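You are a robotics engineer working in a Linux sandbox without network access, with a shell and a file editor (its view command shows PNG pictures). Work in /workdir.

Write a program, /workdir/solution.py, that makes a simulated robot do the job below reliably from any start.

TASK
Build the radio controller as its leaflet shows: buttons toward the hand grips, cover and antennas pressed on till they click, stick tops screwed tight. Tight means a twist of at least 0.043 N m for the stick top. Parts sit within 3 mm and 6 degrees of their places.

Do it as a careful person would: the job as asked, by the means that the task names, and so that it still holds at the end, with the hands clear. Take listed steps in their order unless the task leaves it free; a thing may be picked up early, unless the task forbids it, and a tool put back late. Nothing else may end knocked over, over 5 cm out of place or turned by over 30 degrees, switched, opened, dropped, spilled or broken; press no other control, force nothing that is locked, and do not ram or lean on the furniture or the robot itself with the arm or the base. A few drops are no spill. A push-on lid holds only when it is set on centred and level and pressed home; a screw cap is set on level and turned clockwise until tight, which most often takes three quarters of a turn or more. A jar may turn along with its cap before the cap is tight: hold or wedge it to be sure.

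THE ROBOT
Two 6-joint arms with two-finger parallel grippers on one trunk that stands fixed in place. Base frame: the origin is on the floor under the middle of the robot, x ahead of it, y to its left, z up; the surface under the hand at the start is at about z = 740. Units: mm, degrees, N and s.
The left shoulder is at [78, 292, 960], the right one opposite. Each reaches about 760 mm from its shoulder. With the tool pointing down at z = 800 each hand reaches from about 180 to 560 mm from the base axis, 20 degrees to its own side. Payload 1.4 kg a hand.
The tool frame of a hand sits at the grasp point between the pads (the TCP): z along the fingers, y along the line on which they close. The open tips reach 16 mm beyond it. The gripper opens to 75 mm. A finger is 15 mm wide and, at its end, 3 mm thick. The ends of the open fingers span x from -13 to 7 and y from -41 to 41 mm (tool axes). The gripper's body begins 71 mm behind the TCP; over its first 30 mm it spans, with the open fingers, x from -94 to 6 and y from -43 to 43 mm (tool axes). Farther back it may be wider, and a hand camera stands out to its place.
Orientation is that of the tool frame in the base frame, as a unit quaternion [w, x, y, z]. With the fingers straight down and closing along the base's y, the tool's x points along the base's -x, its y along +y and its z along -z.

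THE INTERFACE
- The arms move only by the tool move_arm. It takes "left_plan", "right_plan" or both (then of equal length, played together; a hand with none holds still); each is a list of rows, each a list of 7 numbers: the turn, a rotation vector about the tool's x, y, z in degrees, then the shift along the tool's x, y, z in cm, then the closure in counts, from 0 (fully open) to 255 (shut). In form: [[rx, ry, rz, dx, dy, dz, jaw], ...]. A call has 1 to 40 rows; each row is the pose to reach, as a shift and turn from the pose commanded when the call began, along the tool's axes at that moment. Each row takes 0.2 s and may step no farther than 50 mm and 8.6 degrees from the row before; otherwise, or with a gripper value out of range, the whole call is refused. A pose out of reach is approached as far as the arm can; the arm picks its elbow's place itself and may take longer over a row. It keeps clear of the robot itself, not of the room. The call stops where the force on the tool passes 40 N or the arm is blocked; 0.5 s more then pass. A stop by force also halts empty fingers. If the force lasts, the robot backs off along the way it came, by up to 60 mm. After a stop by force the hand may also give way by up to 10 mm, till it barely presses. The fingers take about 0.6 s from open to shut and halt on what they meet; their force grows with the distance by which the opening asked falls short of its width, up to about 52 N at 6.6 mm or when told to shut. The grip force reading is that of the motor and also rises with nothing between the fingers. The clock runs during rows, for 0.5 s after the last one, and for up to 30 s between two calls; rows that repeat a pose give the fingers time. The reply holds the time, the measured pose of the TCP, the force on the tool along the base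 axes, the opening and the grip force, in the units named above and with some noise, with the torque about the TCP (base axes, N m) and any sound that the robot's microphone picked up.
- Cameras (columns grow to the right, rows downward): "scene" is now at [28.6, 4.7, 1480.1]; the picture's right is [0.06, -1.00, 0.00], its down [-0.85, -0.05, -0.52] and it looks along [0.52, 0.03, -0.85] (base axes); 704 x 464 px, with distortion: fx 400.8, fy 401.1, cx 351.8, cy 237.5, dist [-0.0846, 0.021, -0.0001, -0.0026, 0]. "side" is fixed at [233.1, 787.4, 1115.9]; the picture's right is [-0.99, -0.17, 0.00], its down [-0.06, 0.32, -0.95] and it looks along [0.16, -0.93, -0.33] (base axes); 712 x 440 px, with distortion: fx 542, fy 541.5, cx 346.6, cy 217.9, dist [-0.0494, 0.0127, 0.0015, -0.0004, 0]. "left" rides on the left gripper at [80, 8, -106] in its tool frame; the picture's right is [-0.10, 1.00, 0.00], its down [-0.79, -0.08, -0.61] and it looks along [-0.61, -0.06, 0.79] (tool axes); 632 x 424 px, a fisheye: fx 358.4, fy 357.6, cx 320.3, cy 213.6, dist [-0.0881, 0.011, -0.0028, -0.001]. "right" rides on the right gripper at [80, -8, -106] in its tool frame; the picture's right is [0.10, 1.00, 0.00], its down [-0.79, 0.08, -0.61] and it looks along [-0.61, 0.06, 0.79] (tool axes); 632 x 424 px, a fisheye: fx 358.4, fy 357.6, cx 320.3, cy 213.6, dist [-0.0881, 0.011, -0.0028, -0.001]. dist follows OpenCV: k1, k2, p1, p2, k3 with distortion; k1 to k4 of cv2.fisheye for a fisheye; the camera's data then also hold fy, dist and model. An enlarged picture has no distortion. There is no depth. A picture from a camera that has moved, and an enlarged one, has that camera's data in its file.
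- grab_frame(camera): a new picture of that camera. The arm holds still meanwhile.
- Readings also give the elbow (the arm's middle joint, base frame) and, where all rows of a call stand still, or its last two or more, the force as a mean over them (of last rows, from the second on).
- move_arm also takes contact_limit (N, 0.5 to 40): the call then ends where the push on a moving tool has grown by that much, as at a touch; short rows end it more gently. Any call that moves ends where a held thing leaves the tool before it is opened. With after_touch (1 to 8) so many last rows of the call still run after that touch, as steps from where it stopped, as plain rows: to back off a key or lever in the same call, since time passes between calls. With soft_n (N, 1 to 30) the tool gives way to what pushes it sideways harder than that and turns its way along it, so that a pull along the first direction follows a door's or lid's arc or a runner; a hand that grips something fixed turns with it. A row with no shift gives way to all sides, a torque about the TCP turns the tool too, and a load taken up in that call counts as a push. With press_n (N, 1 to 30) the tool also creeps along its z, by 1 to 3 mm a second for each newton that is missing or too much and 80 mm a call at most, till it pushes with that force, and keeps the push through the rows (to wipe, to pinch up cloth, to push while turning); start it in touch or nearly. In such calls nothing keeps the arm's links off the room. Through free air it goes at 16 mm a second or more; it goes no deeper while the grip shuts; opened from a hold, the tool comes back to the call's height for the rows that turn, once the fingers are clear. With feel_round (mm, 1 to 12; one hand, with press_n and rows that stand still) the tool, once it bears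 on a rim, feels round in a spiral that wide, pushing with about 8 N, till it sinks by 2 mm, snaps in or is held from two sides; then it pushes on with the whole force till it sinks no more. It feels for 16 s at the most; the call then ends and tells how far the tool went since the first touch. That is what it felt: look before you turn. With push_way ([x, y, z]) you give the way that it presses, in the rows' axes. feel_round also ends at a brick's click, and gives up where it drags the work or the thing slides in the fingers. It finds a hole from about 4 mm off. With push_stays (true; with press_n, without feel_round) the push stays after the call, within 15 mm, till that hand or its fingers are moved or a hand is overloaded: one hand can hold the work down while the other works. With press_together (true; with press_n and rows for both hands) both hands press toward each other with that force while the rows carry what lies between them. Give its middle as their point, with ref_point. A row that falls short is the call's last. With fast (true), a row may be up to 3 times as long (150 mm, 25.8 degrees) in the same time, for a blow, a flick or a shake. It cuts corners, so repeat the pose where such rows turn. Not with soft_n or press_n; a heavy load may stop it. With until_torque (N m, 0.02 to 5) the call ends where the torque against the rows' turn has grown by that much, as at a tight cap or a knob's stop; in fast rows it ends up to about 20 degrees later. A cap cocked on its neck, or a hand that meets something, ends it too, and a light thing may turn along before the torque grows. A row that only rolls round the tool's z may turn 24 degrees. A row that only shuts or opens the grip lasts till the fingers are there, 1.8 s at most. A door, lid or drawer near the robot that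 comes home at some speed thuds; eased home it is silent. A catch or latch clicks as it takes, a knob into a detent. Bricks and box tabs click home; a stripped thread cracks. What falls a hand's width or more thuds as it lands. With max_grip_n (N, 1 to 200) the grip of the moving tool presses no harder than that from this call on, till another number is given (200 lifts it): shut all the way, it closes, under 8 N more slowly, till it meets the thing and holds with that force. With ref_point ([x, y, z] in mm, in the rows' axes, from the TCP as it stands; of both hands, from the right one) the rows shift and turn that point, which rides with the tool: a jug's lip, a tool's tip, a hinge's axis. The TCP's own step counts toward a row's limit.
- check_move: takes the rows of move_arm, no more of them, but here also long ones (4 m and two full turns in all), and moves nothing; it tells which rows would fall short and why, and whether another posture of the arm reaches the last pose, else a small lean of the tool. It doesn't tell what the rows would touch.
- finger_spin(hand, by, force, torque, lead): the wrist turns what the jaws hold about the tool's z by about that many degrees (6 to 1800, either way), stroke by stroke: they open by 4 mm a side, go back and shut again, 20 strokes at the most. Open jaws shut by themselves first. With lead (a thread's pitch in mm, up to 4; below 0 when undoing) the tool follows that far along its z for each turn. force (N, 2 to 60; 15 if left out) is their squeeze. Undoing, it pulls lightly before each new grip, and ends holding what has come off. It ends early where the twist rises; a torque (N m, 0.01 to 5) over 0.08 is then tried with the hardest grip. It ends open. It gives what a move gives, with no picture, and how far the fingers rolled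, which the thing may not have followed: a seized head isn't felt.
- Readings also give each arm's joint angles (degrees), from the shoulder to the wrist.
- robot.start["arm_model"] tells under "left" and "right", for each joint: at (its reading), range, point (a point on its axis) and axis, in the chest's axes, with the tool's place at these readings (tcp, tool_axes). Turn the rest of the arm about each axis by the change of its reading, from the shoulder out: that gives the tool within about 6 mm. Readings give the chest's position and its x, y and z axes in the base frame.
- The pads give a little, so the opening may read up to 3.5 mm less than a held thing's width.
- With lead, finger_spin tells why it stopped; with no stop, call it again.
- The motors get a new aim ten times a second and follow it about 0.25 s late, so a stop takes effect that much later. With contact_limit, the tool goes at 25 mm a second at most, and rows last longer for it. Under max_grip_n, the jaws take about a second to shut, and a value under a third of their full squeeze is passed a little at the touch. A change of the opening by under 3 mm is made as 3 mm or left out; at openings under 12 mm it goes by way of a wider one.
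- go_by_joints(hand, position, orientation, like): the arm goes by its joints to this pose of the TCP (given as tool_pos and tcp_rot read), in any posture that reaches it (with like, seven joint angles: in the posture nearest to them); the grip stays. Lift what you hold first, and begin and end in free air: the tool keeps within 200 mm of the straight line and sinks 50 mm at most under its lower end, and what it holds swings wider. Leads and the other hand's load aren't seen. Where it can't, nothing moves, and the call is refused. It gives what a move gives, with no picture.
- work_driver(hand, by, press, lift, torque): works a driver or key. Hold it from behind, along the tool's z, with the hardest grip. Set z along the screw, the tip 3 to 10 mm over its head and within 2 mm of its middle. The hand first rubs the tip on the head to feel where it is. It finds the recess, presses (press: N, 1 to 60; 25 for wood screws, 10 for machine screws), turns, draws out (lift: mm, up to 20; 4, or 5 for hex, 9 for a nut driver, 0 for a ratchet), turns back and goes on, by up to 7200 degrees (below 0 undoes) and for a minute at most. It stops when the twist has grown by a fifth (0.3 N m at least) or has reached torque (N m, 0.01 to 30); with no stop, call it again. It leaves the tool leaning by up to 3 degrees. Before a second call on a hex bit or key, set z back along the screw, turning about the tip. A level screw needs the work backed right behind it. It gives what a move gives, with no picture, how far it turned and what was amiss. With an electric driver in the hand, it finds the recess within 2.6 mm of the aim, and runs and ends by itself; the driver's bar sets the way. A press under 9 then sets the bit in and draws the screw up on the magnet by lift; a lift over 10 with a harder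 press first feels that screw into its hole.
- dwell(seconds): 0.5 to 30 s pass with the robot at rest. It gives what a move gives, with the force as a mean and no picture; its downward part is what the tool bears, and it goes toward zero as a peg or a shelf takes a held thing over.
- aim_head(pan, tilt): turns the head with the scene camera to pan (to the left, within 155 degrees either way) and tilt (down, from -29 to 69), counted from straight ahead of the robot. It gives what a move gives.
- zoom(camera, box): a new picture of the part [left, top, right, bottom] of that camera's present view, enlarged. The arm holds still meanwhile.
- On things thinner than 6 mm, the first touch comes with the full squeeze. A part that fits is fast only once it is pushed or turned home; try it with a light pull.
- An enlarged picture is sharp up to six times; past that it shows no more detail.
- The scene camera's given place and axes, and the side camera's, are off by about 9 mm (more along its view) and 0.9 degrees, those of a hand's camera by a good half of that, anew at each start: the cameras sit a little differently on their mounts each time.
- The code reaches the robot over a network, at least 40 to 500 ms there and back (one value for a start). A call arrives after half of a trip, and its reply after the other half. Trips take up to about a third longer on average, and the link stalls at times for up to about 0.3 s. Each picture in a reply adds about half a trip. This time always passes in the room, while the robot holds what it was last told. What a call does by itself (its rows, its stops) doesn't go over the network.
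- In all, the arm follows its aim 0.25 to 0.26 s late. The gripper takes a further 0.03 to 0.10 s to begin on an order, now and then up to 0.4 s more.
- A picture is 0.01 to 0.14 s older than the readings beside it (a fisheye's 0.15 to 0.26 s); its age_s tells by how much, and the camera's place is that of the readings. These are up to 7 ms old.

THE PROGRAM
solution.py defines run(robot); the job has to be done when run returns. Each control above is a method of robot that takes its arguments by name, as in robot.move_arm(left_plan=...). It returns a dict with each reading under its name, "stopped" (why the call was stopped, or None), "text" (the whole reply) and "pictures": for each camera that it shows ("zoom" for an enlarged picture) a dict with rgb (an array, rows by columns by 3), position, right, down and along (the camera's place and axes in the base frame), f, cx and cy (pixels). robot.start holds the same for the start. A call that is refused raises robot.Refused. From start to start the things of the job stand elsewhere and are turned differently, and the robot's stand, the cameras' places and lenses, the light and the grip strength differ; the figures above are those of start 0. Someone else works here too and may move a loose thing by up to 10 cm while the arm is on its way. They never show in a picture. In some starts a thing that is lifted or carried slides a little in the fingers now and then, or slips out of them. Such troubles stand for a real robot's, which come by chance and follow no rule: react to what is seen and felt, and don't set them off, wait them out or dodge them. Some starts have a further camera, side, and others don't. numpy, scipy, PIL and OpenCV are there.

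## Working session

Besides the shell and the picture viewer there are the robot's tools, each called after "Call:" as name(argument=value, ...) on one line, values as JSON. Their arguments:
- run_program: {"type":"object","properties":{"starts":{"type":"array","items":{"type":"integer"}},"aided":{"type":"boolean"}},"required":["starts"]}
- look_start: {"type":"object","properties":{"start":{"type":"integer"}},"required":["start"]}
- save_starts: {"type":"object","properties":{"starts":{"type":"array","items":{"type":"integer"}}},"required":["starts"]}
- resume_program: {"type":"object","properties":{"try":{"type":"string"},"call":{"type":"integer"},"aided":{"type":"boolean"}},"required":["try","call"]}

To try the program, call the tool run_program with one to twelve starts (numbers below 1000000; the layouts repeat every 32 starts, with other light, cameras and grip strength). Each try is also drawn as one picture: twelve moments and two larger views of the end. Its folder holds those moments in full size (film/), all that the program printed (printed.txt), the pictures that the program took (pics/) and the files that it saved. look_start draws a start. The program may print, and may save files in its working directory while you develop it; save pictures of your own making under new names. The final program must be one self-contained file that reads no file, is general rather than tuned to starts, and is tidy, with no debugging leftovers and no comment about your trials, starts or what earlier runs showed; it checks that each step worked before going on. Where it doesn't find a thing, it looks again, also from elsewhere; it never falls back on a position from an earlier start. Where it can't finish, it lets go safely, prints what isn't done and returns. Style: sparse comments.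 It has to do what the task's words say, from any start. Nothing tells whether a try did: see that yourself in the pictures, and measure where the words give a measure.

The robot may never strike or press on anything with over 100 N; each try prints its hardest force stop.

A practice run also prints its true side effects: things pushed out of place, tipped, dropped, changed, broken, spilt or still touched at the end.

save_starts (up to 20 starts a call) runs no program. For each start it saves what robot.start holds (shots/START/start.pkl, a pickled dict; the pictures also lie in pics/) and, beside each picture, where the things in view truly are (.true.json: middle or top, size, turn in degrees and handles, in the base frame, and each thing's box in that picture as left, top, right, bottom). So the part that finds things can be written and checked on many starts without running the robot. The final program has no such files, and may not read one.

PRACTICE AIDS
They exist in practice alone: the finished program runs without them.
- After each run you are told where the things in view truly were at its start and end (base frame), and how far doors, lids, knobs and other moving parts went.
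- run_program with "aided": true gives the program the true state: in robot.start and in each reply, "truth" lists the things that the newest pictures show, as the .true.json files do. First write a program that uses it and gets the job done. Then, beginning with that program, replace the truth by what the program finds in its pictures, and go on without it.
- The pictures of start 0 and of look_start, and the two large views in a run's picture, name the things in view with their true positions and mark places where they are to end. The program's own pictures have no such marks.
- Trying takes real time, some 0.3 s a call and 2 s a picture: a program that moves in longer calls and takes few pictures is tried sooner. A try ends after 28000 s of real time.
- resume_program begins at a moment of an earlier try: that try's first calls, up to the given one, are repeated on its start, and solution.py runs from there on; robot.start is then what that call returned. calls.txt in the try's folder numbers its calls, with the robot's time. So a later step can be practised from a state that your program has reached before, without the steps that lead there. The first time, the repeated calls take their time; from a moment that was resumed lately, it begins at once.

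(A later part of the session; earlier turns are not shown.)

```bash
cd /workdir/dev; cat src/a_head.py src/b_shapes.py src/c_models.py
```

```text
import functools
import itertools

import cv2
import numpy as np
from scipy.linalg import block_diag
from scipy.spatial import ConvexHull
from scipy.spatial.transform import Rotation

HANDS = ('left', 'right')
TABLE = 740.0
UP = np.array([0.0, 0.0, 1.0])


# ---------------------------------------------------------------- geometry

def turn(vec):
    return cv2.Rodrigues(np.radians(np.asarray(vec, float)))[0]


def turn_of(R):
    return Rotation.from_matrix(R[:3, :3]).as_rotvec(degrees=True)


def frame(p=(0, 0, 0), R=None):
    T = np.eye(4)
    T[:3, 3] = p
    if R is not None:
        T[:3, :3] = R
    return T


def flat(x, y, yaw=0.0, z=TABLE):
    return frame((x, y, z), turn((0, 0, yaw)))


def inv(T):
    return frame(-T[:3, :3].T @ T[:3, 3], T[:3, :3].T)


def apply(T, pts):
    return np.asarray(pts, float) @ T[:3, :3].T + T[:3, 3]


def raised(T, dz):
    return frame((0, 0, dz)) @ T


def yaw_of(T):
    return np.degrees(np.arctan2(T[1, 0] - T[0, 1], T[0, 0] + T[1, 1]))


def lean_of(T):
    return np.degrees(np.arccos(np.clip(T[2, 2], -1, 1)))


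def norm(v):
    return np.linalg.norm(v, axis=-1)


def unit(v):
    return v / np.maximum(norm(v), 1e-9)[..., None]


def gap_between(A, B):
    return norm(A[:3, 3] - B[:3, 3]), norm(turn_of(inv(A) @ B))


def blend(A, B, s):
    return frame(A[:3, 3] + s * (B[:3, 3] - A[:3, 3]), A[:3, :3] @ turn(s * turn_of(inv(A) @ B)))


def ramp(x, zero, one):
    return np.clip((x - zero) / (one - zero), 0, 1)


def nudge(T, d):
    """T shifted by d[:3] mm and turned by d[3:] degrees in its own axes."""
    return T @ frame(d[:3], turn(d[3:]))


def offset(A, B):
    D = inv(A) @ B
    return np.r_[D[:3, 3], turn_of(D)]


def carry(T):
    """Matrix that restates a small nudge of a frame as the nudge of a frame T that rides on it."""
    Rt, (x, y, z) = T[:3, :3].T, T[:3, 3]
    M = np.zeros((6, 6))
    M[:3, :3] = M[3:, 3:] = Rt
    M[:3, 3:] = np.radians(Rt @ [[0, z, -y], [-z, 0, x], [y, -x, 0]])
    return M


def tool_down(p, heading, tilt=0.0):
    """Tool pose whose camera looks toward `heading`, with the fingers leaning that way by `tilt`."""
    return frame(p, turn((0, 0, heading)) @ turn((0, 180 - tilt, 0)))


# -------------------------------------------------------------- kinematics

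BASE = {'left': np.array([60.0, 300.0, 960.0]), 'right': np.array([60.0, -300.0, 960.0])}
WRIST_TO_TCP = np.array([44.0, 0.0, 166.3])
FLIP = np.diag([-1.0, 1.0, -1.0])
UPPER, FORE, FORE_BEND, WRIST = 264.0, np.hypot(245, 60), np.degrees(np.arctan2(60, 245)), 74.0
JOINT_AXES = (2, 1, 1, 1, 0, 2)
JOINT_LOW = np.array([-148.0, -88, -76, -178, -88, -118])
JOINT_HIGH = np.array([148.0, 118, 85, -2, 88, 118])


def joints_from_reading(hand, q):
    s = -1 if hand == 'left' else 1
    return np.array([s * q[0], q[1], q[3] - 90, q[4] - 90, -s * (q[5] - 90), -s * q[6]])


def joints_to_reading(hand, a):
    s = -1 if hand == 'left' else 1
    return [float(v) for v in (s * a[0], a[1], 0, a[2] + 90, a[3] + 90, 90 - s * a[4], -s * a[5])]


def chain(hand, a):
    """Frames of the six joints and of the tool."""
    steps = ((BASE[hand], (0, 0, a[0])), ((20, 0, 0), (0, a[1], 0)), ((0, 0, UPPER), (0, a[2], 0)),
             ((245, 0, 60), (0, a[3], 0)), ((0, 0, -WRIST), (a[4], 0, 0)), ((0, 0, 0), (0, 0, a[5])))
    T, out = np.eye(4), []
    for p, r in steps:
        T = T @ frame(p, turn(r))
        out.append(T)
    return out + [T @ frame(FLIP @ WRIST_TO_TCP, FLIP)]


def solve_arm(hand, T):
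    """Joint angles for a tool pose, and how much reach is to spare in mm."""
    w = T[:3, 3] - T[:3, :3] @ WRIST_TO_TCP - BASE[hand]
    a0 = np.degrees(np.arctan2(w[1], w[0]))
    M = turn((0, 0, -a0)) @ T[:3, :3] @ FLIP
    pitch = np.arctan2(M[0, 2], M[2, 2])
    r, z = np.hypot(w[0], w[1]) - 20 + WRIST * np.sin(pitch), w[2] + WRIST * np.cos(pitch)
    span = np.hypot(r, z)
    d = np.clip(span, 20, UPPER + FORE - 1e-6)
    a1 = np.degrees(np.arctan2(r, z) - np.arccos((UPPER ** 2 + d * d - FORE ** 2) / (2 * UPPER * d)))
    a2 = 90 + FORE_BEND - np.degrees(np.arccos((UPPER ** 2 + FORE ** 2 - d * d) / (2 * UPPER * FORE)))
    a = [a0, a1, a2, np.degrees(pitch) - a1 - a2, -np.degrees(np.arcsin(np.clip(M[1, 2], -1, 1))),
         np.degrees(np.arctan2(M[1, 0], M[1, 1]))]
    return np.array(a), UPPER + FORE - span


# ------------------------------------------------------------------ shapes

def circle(r, x=0.0, y=0.0, n=32):
    a = np.arange(n) * 2 * np.pi / n
    return np.c_[x + r * np.cos(a), y + r * np.sin(a)]


def arc(x, y, r, first, last, n=7):
    a = np.radians(np.linspace(first, last, n))
    return np.c_[x + r * np.cos(a), y + r * np.sin(a)]


def oblong(w, h, r=0.0, x=0.0, y=0.0):
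    corners = ((1, 1), (-1, 1), (-1, -1), (1, -1))
    return np.vstack([arc(x + i * (w / 2 - r), y + j * (h / 2 - r), r, 90 * k, 90 * k + 90, 7 if r else 1)
                      for k, (i, j) in enumerate(corners)])


def at_height(outline, z):
    return np.c_[outline, np.full(len(outline), float(z))]


def along(a, b, pitch):
    n = max(1, int(round(norm(b - a) / pitch)))
    return a + (b - a) * ((np.arange(n) + 0.5) / n)[:, None]


def wall_normals(low, high):
    return unit(np.cross(np.roll(low + high, -1, 0) - low - high, high - low))


def convex(low, z0, high, z1):
    low, high = at_height(low, z0), at_height(high, z1)
    n = wall_normals(low, high)
    return np.vstack([np.c_[n, (n * low).sum(1)], [0, 0, 1, z1], [0, 0, -1, -z0]])


def ray_spans(planes, eye, pts):
    """Where the rays from eye to pts enter and leave a convex body, as shares of their length."""
    room, rate = planes[:, 3] - planes[:, :3] @ eye, (pts - eye) @ planes[:, :3].T
    t = room / np.where(np.abs(rate) < 1e-9, 1e-9, rate)
    return np.where(rate < -1e-9, t, 0).max(1, initial=0), np.where(rate >= -1e-9, t, 1).min(1, initial=1)


class Shape:
    """Edge points, coloured spots and convex bodies of a thing, with its foot at z = 0."""

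    def __init__(self, size, period, pitch):
        self.size, self.period, self.pitch = np.array(size, float), period, pitch
        self.radius = norm(self.size) / 2
        self.middle = np.array([0, 0, size[2] / 2])
        self.edges = np.zeros((0, 14))
        self.spots, self.solids, self.voids = {}, [], []

    def edge(self, a, b, n1, n2, inner=1.0, outer=1.0):
        """`outer` weighs the edge where it is an outline, `inner` where both its faces show."""
        pts = along(np.array(a, float), np.array(b, float), self.pitch)
        share = min(1.0, norm(np.subtract(b, a)) / self.pitch)
        rest = np.r_[unit(np.subtract(b, a)), n1, n2, inner * share, outer * share]
        self.edges = np.vstack([self.edges, np.c_[pts, np.tile(rest, (len(pts), 1))]])

    def mark(self, outline, z, weight=1.0):
        ring = at_height(outline, z)
        for a, b in zip(ring, np.roll(ring, -1, 0)):
            self.edge(a, b, UP, UP, weight)

    def loft(self, levels, corners=0.0, sides=1.0):
        """Levels run upward, each as (outline, z, inner weight, outer weight)."""
        rings = [at_height(level[0], level[1]) for level in levels]
        up = np.tile(UP, (len(rings[0]), 1))
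        faces = [-up] + [wall_normals(a, b) for a, b in zip(rings, rings[1:])] + [up]
        for k, ring in enumerate(rings):
            for i, point in enumerate(ring):
                self.edge(point, ring[(i + 1) % len(ring)], faces[k][i], faces[k + 1][i], *levels[k][2:])
                if k:
                    self.edge(rings[k - 1][i], point, faces[k][i - 1], faces[k][i], corners, sides)

    def solid(self, outline, z0, z1, top=None):
        self.solids.append(convex(outline, z0, outline if top is None else top, z1) - [0, 0, 0, 0.15])

    def void(self, outline, z0, z1):
        self.voids.append(convex(outline, z0, outline, z1) + [0, 0, 0, 0.15])

    def paint(self, colour, outline, z, wall=False):
        pts = at_height(np.array(outline, float), z)
        normals = np.tile(UP, (len(pts), 1))
        if wall:
            normals = np.repeat(wall_normals(pts, pts + UP), 3, 0)
            step = np.roll(pts, -1, 0) - pts
            pts = (pts[:, None] + step[:, None] * np.array([0.15, 0.5, 0.85])[:, None]).reshape(-1, 3)
        self.spots[colour] = np.vstack([self.spots.get(colour, np.zeros((0, 6))), np.c_[pts, normals]])

    def distance(self, pts):
        return np.min([(pts @ body[:, :3].T - body[:, 3]).max(1) for body in self.solids], 0)

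    def hides(self, eye, pts):
        gaps = [ray_spans(v, eye, pts) for v in self.voids]
        depth = np.zeros(len(pts))
        for body in self.solids:
            t0, t1 = ray_spans(body, eye, pts)
            depth += np.maximum(t1 - t0, 0) - sum(np.maximum(np.minimum(t1, b) - np.maximum(t0, a), 0) for a, b in gaps)
        return depth * norm(pts - eye) > 0.1

    def outline(self, eye):
        """Edge points, tangents and weights that show from eye."""
        e = self.edges
        sight = unit(eye - e[:, :3])
        first, second = (sight * e[:, 6:9]).sum(1) > 0, (sight * e[:, 9:12]).sum(1) > 0
        weight = np.where(first & second, e[:, 12], np.where(first | second, e[:, 13], 0))
        keep = np.flatnonzero(weight > 0)
        keep = keep[~self.hides(eye, e[keep, :3])]
        return e[keep, :3], e[keep, 3:6], weight[keep]

    def spots_from(self, eye):
        out = {}
        for colour, s in self.spots.items():
            pts = s[(unit(eye - s[:, :3]) * s[:, 3:]).sum(1) > 0.2, :3]
            out[colour] = pts[~self.hides(eye, pts)]
        return out


DECK, FLOOR = 15.9, 4.9
POCKETS = {'red': (-46, 0), 'blue': (46, 0), 'battery': (0, 0), 'module': (0, 43)}
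PEGS = ((-54, 43), (54, 43))
# Hue, its sure and its farthest deviation, least saturation.
HUES = {'red': (358, 11, 18, 0.5), 'orange': (21, 9, 16, 0.6), 'yellow': (47, 10, 17, 0.55),
        'blue': (219, 14, 22, 0.58), 'teal': (196, 12, 20, 0.45)}


def grid(xs, ys):
    return list(itertools.product(xs, ys))


def shell_shape():
    s = Shape((160, 124, 25), 360, 2.0)
    half = np.vstack([arc(33, -42.8, 7, 90, 0), arc(58.3, -43.6, 18.3, 180, 270),
                      arc(61.7, -43.6, 18.3, 270, 360), arc(63.5, 39.5, 16.5, 0, 90)])
    rim = np.vstack([half, half[::-1] * [-1, 1]])
    s.mark(rim, DECK)
    s.loft([(rim, 0, 0, 0.3), (rim, FLOOR, 0.3, 0), (rim, DECK, 0, 0)], sides=0.3)
    s.solid(oblong(160, 91.8, 16.5, 0, 10.1), 0, DECK)
    for x, y in PEGS:
        s.solid(oblong(40, 56, 18.3, np.sign(x) * 60, -33.9), 0, DECK)
        s.loft([(circle(3, x, y, 24), DECK, 1, 1), (circle(3, x, y, 24), 22.3, 0, 1), (circle(2.1, x, y, 24), 24.7, 0, 1)])
        s.solid(circle(3, x, y, 8), DECK, 24)
    for name, size in (('red', (40.5, 40.5)), ('blue', (40.5, 40.5)), ('battery', (30.5, 46.5)), ('module', (44.4, 14.4))):
        mouth = oblong(*size, 0, *POCKETS[name])
        s.mark(mouth, DECK)
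        s.void(mouth, FLOOR, DECK + 1)
        if name in HUES:
            s.mark(mouth, FLOOR)
            s.paint(name, np.vstack([circle(16, *POCKETS[name], 12), circle(8, *POCKETS[name], 6)]), FLOOR)
    return s


def block_shape(size, height, corner, colour, period, foot=1.2):
    s = Shape(size, period, 1.5)
    w, h = size[:2]
    rim = oblong(w, h, corner)
    s.loft([(oblong(w - 2 * foot, h - 2 * foot, corner - foot), 0, 0, 1), (rim, foot, 0, 1), (rim, height, 0.5, 1)])
    s.solid(rim[np.arange(28) % 7 % 3 == 0], foot, height)
    if height > 10:
        s.paint(colour, oblong(w, h), 0.25 * height, wall=True)
        s.paint(colour, oblong(w, h), 0.75 * height, wall=True)
    return s


def lathe(s, profile):
    """Profile rows: radius, z, inner weight, outer weight."""
    s.loft([(circle(r, n=32 if r > 2 else 16), *rest) for r, *rest in profile])
    for (r0, z0, *_), (r1, z1, *_) in zip(profile, profile[1:]):
        if z1 - z0 > 1:
            s.solid(circle(r0, n=16), z0 - 0.15, z1 + 0.15, circle(r1, n=16))


def gimbal_shape(colour):
    s = block_shape((40, 40, 45), 21.95, 3.3, colour, 90)
    for x, y in oblong(32, 32):
        s.mark(circle(1.74, x, y, 16), 22.4)
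    lathe(s, [(14.3, 22, 1, 1), (14.3, 25.3, 0, 1), (11, 29.2, 0, 1), (4, 31.3, 0.5, 1), (4, 36.2, 0.5, 1)])
    lathe(s, [(2, 36.2, 0, 0), (2, 42.8, 0, 1), (1, 45, 0, 1)])
    s.paint(colour, circle(17.5, n=12), 22)
    return s


def battery_shape():
    s = block_shape((30, 46, 21), 20.6, 2.1, 'yellow', 180)
    s.paint('yellow', grid((-12, 12), (-19, -7, 7, 19)), 20.6)
    return s


def module_shape():
    s = block_shape((44, 14, 26), 25.7, 2.1, 'orange', 180)
    s.paint('orange', grid((-19, 19), (-4, 0, 4)), 25.7)
    for x in range(-15, 16, 5):
        s.mark(oblong(1.65, 9, 0, x), 26.2, 0.5)
    return s


def cover_shape():
    s = Shape((148, 58, 14.5), 360, 2.0)
    rim = oblong(148, 58, 8)
    s.loft([(rim, 0, 0, 0.5), (rim, 14.2, 1, 1)])
    s.solid(rim, 0, 14.2)
    for x in (-46, 46):
        s.mark(circle(15, x), 14.2)
        s.void(circle(15, x, 0, 16), -1, 15)
    for outline in [oblong(44.1, 28, 0, 0, 8), oblong(38.2, 22.2, 0, 0, 8)] + [circle(4, x, -17, 16) for x in (-14, 0, 14)]:
        s.mark(outline, 14.6)
    s.paint('white', grid((-68, -26, 26, 68), (-20, 0, 20)), 14.2)
    s.paint('teal', grid((-14, 0, 14), (2, 14)), 14.6)
    return s


def top_shape():
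    s = Shape((15, 15, 16.7), 0, 1.0)
    lathe(s, [(7.03, 0, 0, 1), (7.03, 10.5, 0.3, 1), (6.9, 10.8, 0, 0), (7.47, 15.55, 0.3, 1), (7.08, 16.6, 1, 1)])
    s.paint('grey', circle(4, n=6), 16.7)
    return s


def antenna_shape():
    s = Shape((14, 14, 84), 0, 1.5)
    lathe(s, [(6.9, 0, 0, 1), (6.9, 11.7, 0, 1), (6.45, 12, 0, 0), (6.45, 39, 0, 1), (4.45, 81.9, 0, 1), (3, 84, 0, 1)])
    s.loft([(circle(6.6), 16.1, 1, 1), (circle(6.6), 19.3, 1, 1)])
    for z in (6, 28, 45, 65):
        s.paint('black', circle(7.6 - max(z - 30, 0) * 0.05, n=6), z, wall=True)
    s.paint('orange', circle(7, n=8), 17.7, wall=True)
    return s


def strip_shape():
    s = block_shape((100, 44, 17), 7.8, 1.2, 'white', 180, foot=0.4)
    s.paint('white', grid((-44, -12, 0, 12, 44), (-16, 0, 16)), 7.8)
    return s


def leaflet_shape():
    s = Shape((420, 390, 265), 360, 8.0)
    page = frame(R=turn((62, 0, 0)))
    lines = [((-210, h), (210, h)) for h in (0, 95, 181, 297)] + [((x, 0), (x, 297)) for x in (-210, 210)]
    for a, b in lines + [((0, 8), (0, 267))]:
        s.edge(apply(page, (*a, 0)), apply(page, (*b, 0)), page[:3, 2], page[:3, 2])
    s.solid(oblong(420, 195, 0, 0, 99), 0, 265, oblong(420, 52, 0, 0, 169))
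    sheet = grid(np.linspace(-195, 195, 7), (14, 90, 180)) + grid((-195, 195), (40, 65, 120, 150, 220, 280))
    s.spots['white'] = np.c_[apply(page, at_height(sheet, 0)), np.tile(page[:3, 2], (len(sheet), 1))]
    beside = apply(page, at_height(grid((-228, 228), (0, 25, 50, 80, 110, 150, 200)), 0))
    s.spots['mat'] = np.c_[beside, np.tile(page[:3, 2], (len(beside), 1))]
    s.paint('mat', grid(np.linspace(-200, 200, 11), (-16,)), 0)
    return s


# A finger from its tip backward: z, x of its slanted edge, thickness.
FINGER = np.array([(16, -5, 2.84), (-1.1, -23, 5.8), (-20, -52, 15.0), (-42, -100, 29.0)])
FINGER_EDGE, TIP = 6.3, 16.0


def span(x0, x1, y0, y1):
    return oblong(abs(x1 - x0), abs(y1 - y0), 0, (x0 + x1) / 2, (y0 + y1) / 2)


def fingertips_shape(gap):
    s = Shape((20, gap + 12, 0), 360, 1.0)
    for side in (-1, 1):
        def trace(points, weight=1.0):
            points = (np.array(points) + [0, gap / 2, 0]) * [1, side, 1]
                s.edge(a, b, (1, 0, 0), (1, 0, 0), weight)
        trace([(FINGER_EDGE, thick, z) for z, _, thick in FINGER[:2]])
        trace([(FINGER_EDGE, 0, TIP), (FINGER_EDGE, FINGER[0, 2], TIP)], 3.0)
        trace([(FINGER_EDGE, 0, TIP), (-5, 0, TIP), (-22, 0.78, 0), (-50, 4.4, -19)])
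    return s


@functools.cache
def gripper_shape(gap, spare):
    s = Shape((400, 400, 0), 360, 1.0)
    for side in (-1, 1):
        cuts = [span(x - spare, FINGER_EDGE + spare, side * (gap / 2 - spare), side * (gap / 2 + thick + spare))
                for _, x, thick in FINGER]
        for k in range(3):
            s.solid(cuts[k + 1], FINGER[k + 1, 0], FINGER[k, 0] + spare, cuts[k])
    s.solid(span(-96 - spare, 8 + spare, -46 - spare, 46 + spare), -72, -41 + spare)
    s.solid(circle(38 + spare, -44, 0, 8), -260, -71)
    return s


def fence(outline, z, pitch):
    ring = at_height(outline, z)
    return np.vstack([ring] + [along(a, b, pitch) for a, b in zip(ring, np.roll(ring, -1, 0)) if norm(b - a) > pitch])


FINGER_SKIN = np.vstack([fence(span(np.interp(-z, -FINGER[:, 0], FINGER[:, 1]), FINGER_EDGE,
                                    0, np.interp(-z, -FINGER[:, 0], FINGER[:, 2])), z, 6 if z > -12 else 10)
                         for z in (16, 12, 8, 3, -3, -10, -17, -25, -33, -41)])
BODY_SKIN = np.vstack([at_height(grid(np.linspace(-95, 6, 11), np.linspace(-45, 45, 11)), -42),
                       fence(span(-95, 6, -45, 45), -70, 14)]
                      + [at_height(circle(36, -44, 0, 12), z) for z in (-95, -130, -170, -200)]
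                      + [along(np.array([0.0, 0, -120]), np.array([75.0, 0, -116]), 9)])
CAMERA_SKIN = {hand: apply(frame((90, 9 * side, -120), turn((0, 0, 5.7 * side)) @ turn((0, -37.5, 0))),
                           list(itertools.product((-12.5, 0, 12.5), repeat=3))) for hand, side in zip(HANDS, (1, -1))}


def gripper_skin(hand, gap):
    finger = FINGER_SKIN + [0, gap / 2, 0]
    return np.vstack([finger, finger * [1, -1, 1], BODY_SKIN, CAMERA_SKIN[hand]])
```

```bash
cd /workdir/dev; cat src/d_vision.py src/e_belief.py src/f_world.py
```

```text
# ------------------------------------------------------------------ vision

CAUTION = 0.5


def pose_of_picture(pic):
    return frame(pic['position'], Rotation.from_matrix(np.c_[pic['right'], pic['down'], pic['along']]).as_matrix())


class Fit:
    """A shape's pose in a camera's frame, with the evidence for it."""

    def __init__(self, T, root, rest=0.0, edges=1.0, colour=1.0, seen=1.0):
        self.T, self.root, self.rest = T, root, rest
        self.edges, self.colour, self.seen = edges, colour, seen
        self.score = edges + 0.5 * colour

    def misfit(self, T):
        return self.root @ offset(self.T, T) - self.rest


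class View:
    """A picture without distortion, in which shapes are sought and fitted."""

    def __init__(self, pic, camera, gains):
        self.rgb, self.camera = np.ascontiguousarray(pic['rgb']), camera
        self.f, self.centre = float(pic['f']), np.array([pic['cx'], pic['cy']], float)
        self.size = np.array(self.rgb.shape[1::-1])
        self.filled = cv2.erode(pic.get('filled', np.ones(self.rgb.shape[:2], np.uint8)), np.ones((9, 9), np.uint8),
                                borderValue=0) > 0
        soft = cv2.GaussianBlur(self.rgb * np.float32(gains), (0, 0), 0.8)
        self.tone = cv2.transform(soft, np.array([[0.33, 0.45, 0.22], [0.9, -0.9, 0], [0.5, 0.5, -1]], np.float32))
        self.hsv = cv2.cvtColor(soft / 255, cv2.COLOR_RGB2HSV)
        self.maps, self.slopes = {}, None

    def pixels(self, pts):
        return pts[..., :2] / np.maximum(pts[..., 2:], 1.0) * self.f + self.centre

    def rays(self, uv):
        uv = (np.asarray(uv, float) - self.centre) / self.f
        return np.concatenate([uv, np.ones_like(uv[..., :1])], -1)

    def read(self, layer, pts):
        uv = np.clip(self.pixels(pts) + 0.5, 0, self.size - 1).astype(int)
        return layer[uv[..., 1], uv[..., 0]]

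    def colour(self, name):
        if name not in self.maps:
            hue, sat, val = cv2.split(self.hsv)
            if name in HUES:
                mid, near, far, least = HUES[name]
                m = ramp(np.abs((hue - mid + 180) % 360 - 180), far, near) * ramp(sat, least - 0.12, least)
                m *= ramp(val * sat, 0.03, 0.07)
            elif name == 'mat':
                m = ramp(np.abs(hue - 213), 26, 16) * ramp(sat, 0.12, 0.19) * ramp(sat, 0.56, 0.48) * ramp(val, 0.1, 0.16)
            else:
                mat = self.colour('mat') > 0.5
                level = float(np.median(val[mat] if mat.mean() > 0.03 else val))
                pale = np.maximum(ramp(sat, 0.22, 0.13), ramp(np.abs(hue - 212), 40, 80) * ramp(sat, 0.45, 0.33))
                m = {'black': ramp(val / level, 0.62, 0.42), 'grey': pale * ramp(val / level, 0.35, 0.55),
                     'white': pale * ramp(val / level, 0.7, 1.0)}[name]
            self.maps[name] = (m * self.filled).astype(np.float32)
        return self.maps[name]

    def slope(self, k):
        """Clearness of edges across the k-th of eight directions."""
        if self.slopes is None:
            gx, gy = (cv2.Sobel(self.tone, cv2.CV_32F, i, 1 - i) / 8 for i in (1, 0))
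            scale = 1 / (faintest(self.tone[..., 0]) ** 2)
            self.slopes = [(a * b).sum(2) * scale for a, b in ((gx, gx), (gx, gy), (gy, gy))]
        if k not in self.maps:
            (xx, xy, yy), c, s = self.slopes, np.cos(k * np.pi / 8), np.sin(k * np.pi / 8)
            power = xx * c * c + 2 * xy * c * s + yy * s * s
            self.maps[k] = ((power / (xx + yy + 1.5)) ** 2).astype(np.float32)
        return self.maps[k]

    def clear(self, pts, others):
        keep = self.read(self.filled, pts) & (pts[:, 2] > 15)
        for shape, T in others:
            back = inv(T)
            keep[keep] = ~shape.hides(back[:3, 3], apply(back, pts[keep]))
        return keep

    def features(self, shape, T, others):
        eye = inv(T)[:3, 3]
        pts, tangents, weight = shape.outline(eye)
        keep = self.clear(apply(T, pts), others)
        spots = {c: p[self.clear(apply(T, p), others)] for c, p in shape.spots_from(eye).items()}
        return pts[keep], tangents[keep], weight[keep], spots, weight[keep].sum() / max(weight.sum(), 1e-6)

    def lines(self, T, pts, tangents):
        uv = self.pixels(apply(T, pts))
        run = self.pixels(apply(T, pts + 0.1 * tangents)) - uv
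        return uv, unit(run)[:, ::-1] * [1, -1], norm(run) * 10

    def search(self, shape, T, reach, others=()):
        """Slide the shape over the picture by up to `reach` mm. Returns the best score and pose."""
        pts, tangents, weight, spots, _ = self.features(shape, T, others)
        if len(pts) < 10:
            return 0.0, T
        uv, normal, length = self.lines(T, pts, tangents)
        weight = weight * length / (weight * length).sum()
        middle = apply(T, pts.mean(0))
        scale = self.f / middle[2]
        cell = int(max(1, min(round(reach * scale / 14), round(shape.radius * scale / 22))))
        n = int(min(np.ceil(reach * scale / cell), 90))
        sector = np.round(np.arctan2(normal[:, 1], normal[:, 0]) * 8 / np.pi).astype(int) % 8
        layers = [(k, uv[sector == k], weight[sector == k]) for k in range(8)]
        count = sum(map(len, spots.values()))
        layers += [(c, self.pixels(apply(T, p)), np.full(len(p), 0.6 / max(count, 1))) for c, p in spots.items()]
        total = np.zeros((2 * n + 1, 2 * n + 1), np.float32)
        for key, where, share in layers:
            if len(where):
                padded = cv2.copyMakeBorder(self.coarse(key, cell), n, n + 1, n, n + 1, cv2.BORDER_CONSTANT)
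                for (u, v), w in zip(((where + 0.5) // cell).astype(int), share):
                    total += np.float32(w) * padded[v:v + 2 * n + 1, u:u + 2 * n + 1]
        steps = np.arange(-n, n + 1) / n
        total -= 0.02 * (steps ** 2 + steps[:, None] ** 2)
        v, u = np.unravel_index(total.argmax(), total.shape)
        return float(total[v, u]), frame(np.array([u - n, v - n, 0]) * cell / scale) @ T

    def coarse(self, key, cell):
        if (key, cell) not in self.maps:
            if isinstance(key, str):
                m = self.colour(key)
            else:
                m = cv2.dilate(cv2.blur(self.slope(key), (3, 3)), np.ones((cell | 1, cell | 1), np.uint8))
            w, h = self.size // cell
            self.maps[key, cell] = cv2.resize(m[:h * cell, :w * cell], (int(w), int(h)), interpolation=cv2.INTER_AREA)
        return self.maps[key, cell]

    def crossings(self, uv, normal, reach):
        """For each point the four clearest edges along its normal: their distances in px and their clearness."""
        steps = np.arange(-reach - 2, reach + 3)
        grid = uv[:, None, None] + normal[:, None, None] * steps[:, None, None] \
            + (normal[:, ::-1] * [1, -1])[:, None, None] * np.array([-2.0, 0, 2])[:, None]
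        grid = grid.reshape(len(uv), -1, 2).astype(np.float32)
        band = cv2.remap(self.tone, grid, None, cv2.INTER_LINEAR, borderMode=cv2.BORDER_REPLICATE)
        band = band.reshape(len(uv), len(steps), 3, 3)
        line = band.mean(2)
        slope = norm(line[:, 2:] - line[:, :-2]) / 2
        before, here, after = slope[:, :-2], slope[:, 1:-1], slope[:, 2:]
        askew = norm(band[:, 2:-2, 2] - band[:, 2:-2, 0]) / 4
        clearness = here ** 2 / (here ** 2 + faintest(line[:, 2:-2, 0]) ** 2 + 6 * askew ** 2)
        clearness *= (here >= before) & (here > after)
        place = steps[2:-2] + 0.5 * (before - after) / np.minimum(before - 2 * here + after, -1e-6)
        best = np.argsort(-clearness * np.sqrt(here), 1)[:, :4]
        place, clearness = np.take_along_axis(place, best, 1), np.take_along_axis(clearness, best, 1)
        return np.clip(place, -reach - 1, reach + 1), clearness ** 2

    def fit(self, shape, T, prior, spread, others=(), slack=2.5):
        """Draw the shape's edges onto the picture's, from up to `slack` mm off, with a prior pose and covariance."""
        stiffness = np.linalg.inv(spread + np.eye(6) * 1e-6)
        scale = self.f / max(apply(T, shape.middle)[2], 30)
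        finest = max(0.6, 0.16 * scale)
        for width in np.geomspace(max(slack * scale / 2, finest), finest, 4):
            pts, tangents, weight, spots, seen = self.features(shape, T, others)
            if len(pts) < 10:
                return None
            uv0, normal, length = self.lines(T, pts, tangents)
            weight = weight * np.minimum(length / scale, 1)
            place, clearness = self.crossings(uv0, normal, int(min(2.5 * width + 2, 40)))
            # Neighbouring points share their errors, so that all together count as a few.
            trust = min(1.0, 16 / weight.sum()) / max(0.25, 0.07 * scale, width / 4) ** 2
            for _ in range(5):
                cam = apply(T, pts)
                miss = place - ((self.pixels(cam) - uv0) * normal).sum(1)[:, None]
                like = clearness * np.exp(-0.5 * (miss / width) ** 2)
                pick = like.argmax(1)[:, None]
                miss, like = np.take_along_axis(miss, pick, 1)[:, 0], np.take_along_axis(like, pick, 1)[:, 0]
                pull = np.c_[normal, -(normal * cam[:, :2]).sum(1) / cam[:, 2]] * (self.f / cam[:, 2:]) @ T[:3, :3]
                J = np.c_[pull, np.radians(np.cross(pts, pull))]
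                if not shape.period:
                    J[:, 5] = 0
                w = weight * like * trust
                info, push = J.T @ (J * w[:, None]), J.T @ (w * miss)
                step = np.linalg.solve(info + stiffness, push + stiffness @ offset(T, prior))
                T = nudge(T, step)
        values, axes = np.linalg.eigh(info)
        values = np.sqrt(np.maximum(values, 1e-9))
        rest = axes.T @ (push - info @ step) / values * (values > 1e-3)
        near = np.sqrt(like * np.exp(0.25 * np.minimum(miss / width, 6).clip(-6) ** 2))
        return Fit(T, CAUTION * values[:, None] * axes.T, CAUTION * rest, float(np.average(near, weights=weight)),
                   self.colour_match(T, spots), seen)

    def colour_match(self, T, spots):
        found = [v for name, pts in spots.items() for v in self.read(self.colour(name), apply(T, pts))]
        return float(np.mean(found)) if found else 1.0

    def patches(self, name):
        """Rays through the patches of a colour, with the solid angles that they fill."""
        _, _, stats, middles = cv2.connectedComponentsWithStats((self.colour(name) > 0.5).astype(np.uint8))
        rays = self.rays(middles[1:])
        return [(unit(r), area / self.f ** 2 / norm(r) ** 3) for r, area in zip(rays, stats[1:, 4]) if area >= 6]


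def faintest(level):
    """Slope, in grey levels a pixel, of an edge that just stands out of the grain."""
    return 1.2 + 0.008 * level


# ------------------------------------------------------------------ belief

def spread_of(shift, tilt):
    return np.diag(np.r_[np.ones(3) * shift, np.ones(3) * tilt] ** 2)


def spread_in(T, shift, tilt):
    """Covariance in a frame's own axes, for deviations given in the axes in which it has the pose T."""
    M = carry(frame(R=T[:3, :3]))
    return M @ spread_of(shift, tilt) @ M.T


class Node:
    """A frame that rides on another one at a roughly known pose."""

    def __init__(self, parent=None, T=np.eye(4)):
        self.parent, self.T, self.at = parent, T, slice(0, 0)

    def pose(self):
        return self.parent.pose() @ self.T if self.parent else self.T

    def slope(self, n):
        if not self.parent:
            return np.zeros((6, n))
        J = carry(self.T) @ self.parent.slope(n)
        J[:, self.at] += np.eye(6)
        return J

    def shift(self, d):
        self.T = nudge(self.T, d)


class Arm(Node):
    """The true tool frame: the readings plus joint offsets, joint play, sag and a shift of the whole."""
    PLAY = np.array([0.11, 0.13, 0.11, 0.2, 0.25, 0.25])

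    def __init__(self, hand):
        super().__init__()
        self.hand, self.errors, self.links = hand, np.zeros(21), None
        self.joints, self.rounding, self.gap, self.force = None, None, None, None

    def prior(self):
        ahead = solve_arm(self.hand, tool_down(BASE[self.hand] + (340, 0, -100), 0))[0]
        A = np.diag(np.r_[0.6, 0.6, 0.6, 3, 3, 3, self.PLAY, 0.2, 0.25, 0.1, 1, 0.7, 0.2, 3, 3, 3])
        A[18:, :6] = -FLIP @ self.levers(chain(self.hand, ahead))[:3] @ A[:6, :6]
        return A @ A.T

    def read(self, reply):
        self.joints = joints_from_reading(self.hand, reply[self.hand + '_joint angles'])
        self.rounding = reply[self.hand + '_tool_pos'] - chain(self.hand, self.joints)[-1][:3, 3]
        self.gap, self.force = reply[self.hand + '_finger_gap'], np.array(reply[self.hand + '_force'])
        self.links = None

    @staticmethod
    def loads(a):
        pitch, roll = np.radians([a[1:4].sum(), a[4]])
        return np.array([a[0] / 60, (a[1] - 30) / 30, a[2] / 30, np.sin(pitch), np.sin(roll), a[5] / 90])

    @staticmethod
    def levers(links):
        return np.array([carry(inv(T) @ links[-1])[:, 3 + k] for T, k in zip(links, JOINT_AXES)]).T

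    def bend(self, a):
        return self.errors[:6] + self.errors[6:12] + self.errors[12:18] * self.loads(a)

    def pose(self):
        if self.links is None:
            shift = frame(self.errors[18:] + self.rounding)
            self.links = [shift @ T for T in chain(self.hand, self.joints + self.bend(self.joints))]
        return self.links[-1]

    def slope(self, n):
        J, R = np.zeros((6, n)), self.pose()[:3, :3]
        levers = self.levers(self.links)
        J[:, self.at] = np.hstack([levers, levers, levers * self.loads(self.joints), np.vstack([R.T, 0 * R])])
        return J

    def shift(self, d):
        self.errors, self.links = self.errors + d, None

    def joints_for(self, T):
        """Joint readings that truly put the tool at T, and the reach to spare."""
        a, spare = solve_arm(self.hand, frame(-self.errors[18:]) @ T)
        return a - self.bend(a - self.bend(a)), spare


class Belief:
    """Kalman filter over all nodes."""

    def __init__(self):
        self.nodes, self.P = [], np.zeros((0, 0))

    def add(self, node, spread):
        node.at = slice(len(self.P), len(self.P) + len(spread))
        self.P = block_diag(self.P, spread) if self.nodes else spread
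        self.nodes.append(node)
        return node

    def relative(self, a, b):
        T, n = inv(a.pose()) @ b.pose(), len(self.P)
        return T, b.slope(n) - carry(T) @ a.slope(n)

    def expect(self, a, b):
        T, J = self.relative(a, b)
        return T, J @ self.P @ J.T

    def surprise(self, a, b, fit):
        T, S = self.expect(a, b)
        r = fit.misfit(T)
        return r @ np.linalg.solve(fit.root @ S @ fit.root.T + np.eye(len(r)), r)

    def observe(self, a, b, fit):
        total = np.zeros(len(self.P))
        for _ in range(3):
            T, J = self.relative(a, b)
            H = fit.root @ J
            K = np.linalg.solve(H @ self.P @ H.T + np.eye(len(H)), H @ self.P).T
            step = K @ (H @ total - fit.misfit(T)) - total
            total += step
            for node in self.nodes:
                node.shift(step[node.at])
        A = np.eye(len(self.P)) - K @ H
        self.P = A @ self.P @ A.T + K @ K.T

    def attach(self, node, parent):
        A = np.eye(len(self.P))
        node.T, A[node.at] = self.relative(parent, node)
        node.parent, self.P = parent, A @ self.P @ A.T

    def put(self, node, parent, T, spread):
        node.parent, node.T = parent, T
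        self.P[node.at] = self.P[:, node.at] = 0
        self.loosen(node, spread)

    def loosen(self, node, spread):
        self.P[node.at, node.at] += spread

    def shake(self, arm, keep):
        """After a move only the share `keep` of the joints' play is as before."""
        play = np.arange(6, 12) + arm.at.start
        self.P[play] *= keep
        self.P[:, play] *= keep
        self.P[play, play] += (1 - keep ** 2) * arm.PLAY ** 2
        arm.shift(np.r_[np.zeros(6), (keep - 1) * arm.errors[6:12], np.zeros(9)])


# ------------------------------------------------------------------- world

SHAPES = {'shell': shell_shape(), 'cover': cover_shape(), 'red': gimbal_shape('red'), 'blue': gimbal_shape('blue'),
          'battery': battery_shape(), 'module': module_shape(), 'strip': strip_shape(), 'antenna': antenna_shape(),
          'top': top_shape(), 'leaflet': leaflet_shape()}
STRIP_TOP = 8.0
TABLE_SPOTS = at_height(grid(np.arange(100, 1000, 20), np.arange(-700, 700, 20)), TABLE)


class Thing(Node):
    def __init__(self, kind, room):
        super().__init__(room)
        self.kind, self.shape = kind, SHAPES[kind]
        self.found = self.built = False

    def middle(self):
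        return apply(self.pose(), self.shape.middle)


class World(Belief):
    def __init__(self, start):
        super().__init__()
        self.room, self.arms, self.cameras = Node(), {hand: Arm(hand) for hand in HANDS}, {}
        for arm in self.arms.values():
            self.add(arm, arm.prior()).read(start)
        for name, pic in start['pictures'].items():
            mount = self.arms.get(name, self.room)
            spread = spread_of(4.5, 0.45) if name in HANDS else spread_of(7, 0.6)
            self.cameras[name] = self.add(Node(mount, inv(mount.pose()) @ pose_of_picture(pic)), spread)
        self.things = [self.add(Thing(kind, self.room), np.eye(6))
                       for kind in SHAPES for _ in range(2 if kind in ('antenna', 'top') else 1)]
        self.shell = self.things[0]
        self.mat = np.zeros(len(TABLE_SPOTS), bool)
        self.open_air = np.vstack([oblong(920, 520, 60)] + [a.pose()[:2, 3] + circle(125) for a in self.arms.values()])

    def all(self, kind):
        return [t for t in self.things if t.kind == kind]

    def held(self, hand):
        return next((t for t in self.things if t.parent is self.arms[hand]), None)

    def stand(self, thing, T, shift, yaw):
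        self.put(thing, self.room, T, spread_in(T, (shift, shift, 0.1), (0.05, 0.05, yaw)))
        thing.found = True

    def jostle(self, thing, shift, yaw):
        self.loosen(thing, spread_in(thing.pose(), (shift, shift, 0), (0, 0, yaw)))

    def lose(self, thing):
        self.attach(thing, self.room)
        thing.found = False

    def mat_spots(self):
        solid = cv2.blur(self.mat.reshape(-1, 70).astype(np.float32), (3, 3))
        return TABLE_SPOTS[(solid.ravel() > 0.4) & self.mat, :2]

    def pinch(self, part, arm, point):
        """The closed fingers centre a part and turn its sides flat to their pads."""
        self.attach(part, arm)
        M = carry(frame(-point))
        self.loosen(part, M @ spread_in(part.T, (0.6, 4, 0.5), (3, 1, 4)) @ M.T)
        across = part.T[1, :3] * [1, 1, 0]
        across = np.round(unit(across)) if part.shape.period else unit(across)
        T = frame(R=turn(np.degrees(np.cross(part.T[:3, :3] @ across, (0, 1, 0)))) @ part.T[:3, :3])
        T[:3, 3] = apply(part.T, point) * [1, 0, 1] - apply(T, point)
        rows = [np.r_[across, np.radians(np.cross(point, across))] / 0.3, np.r_[0, 0, 0, np.cross(UP, across)] / 0.5,
                np.r_[0, 0, 0, UP] / 0.5]
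        self.observe(arm, part, Fit(T, np.array(rows)))
```

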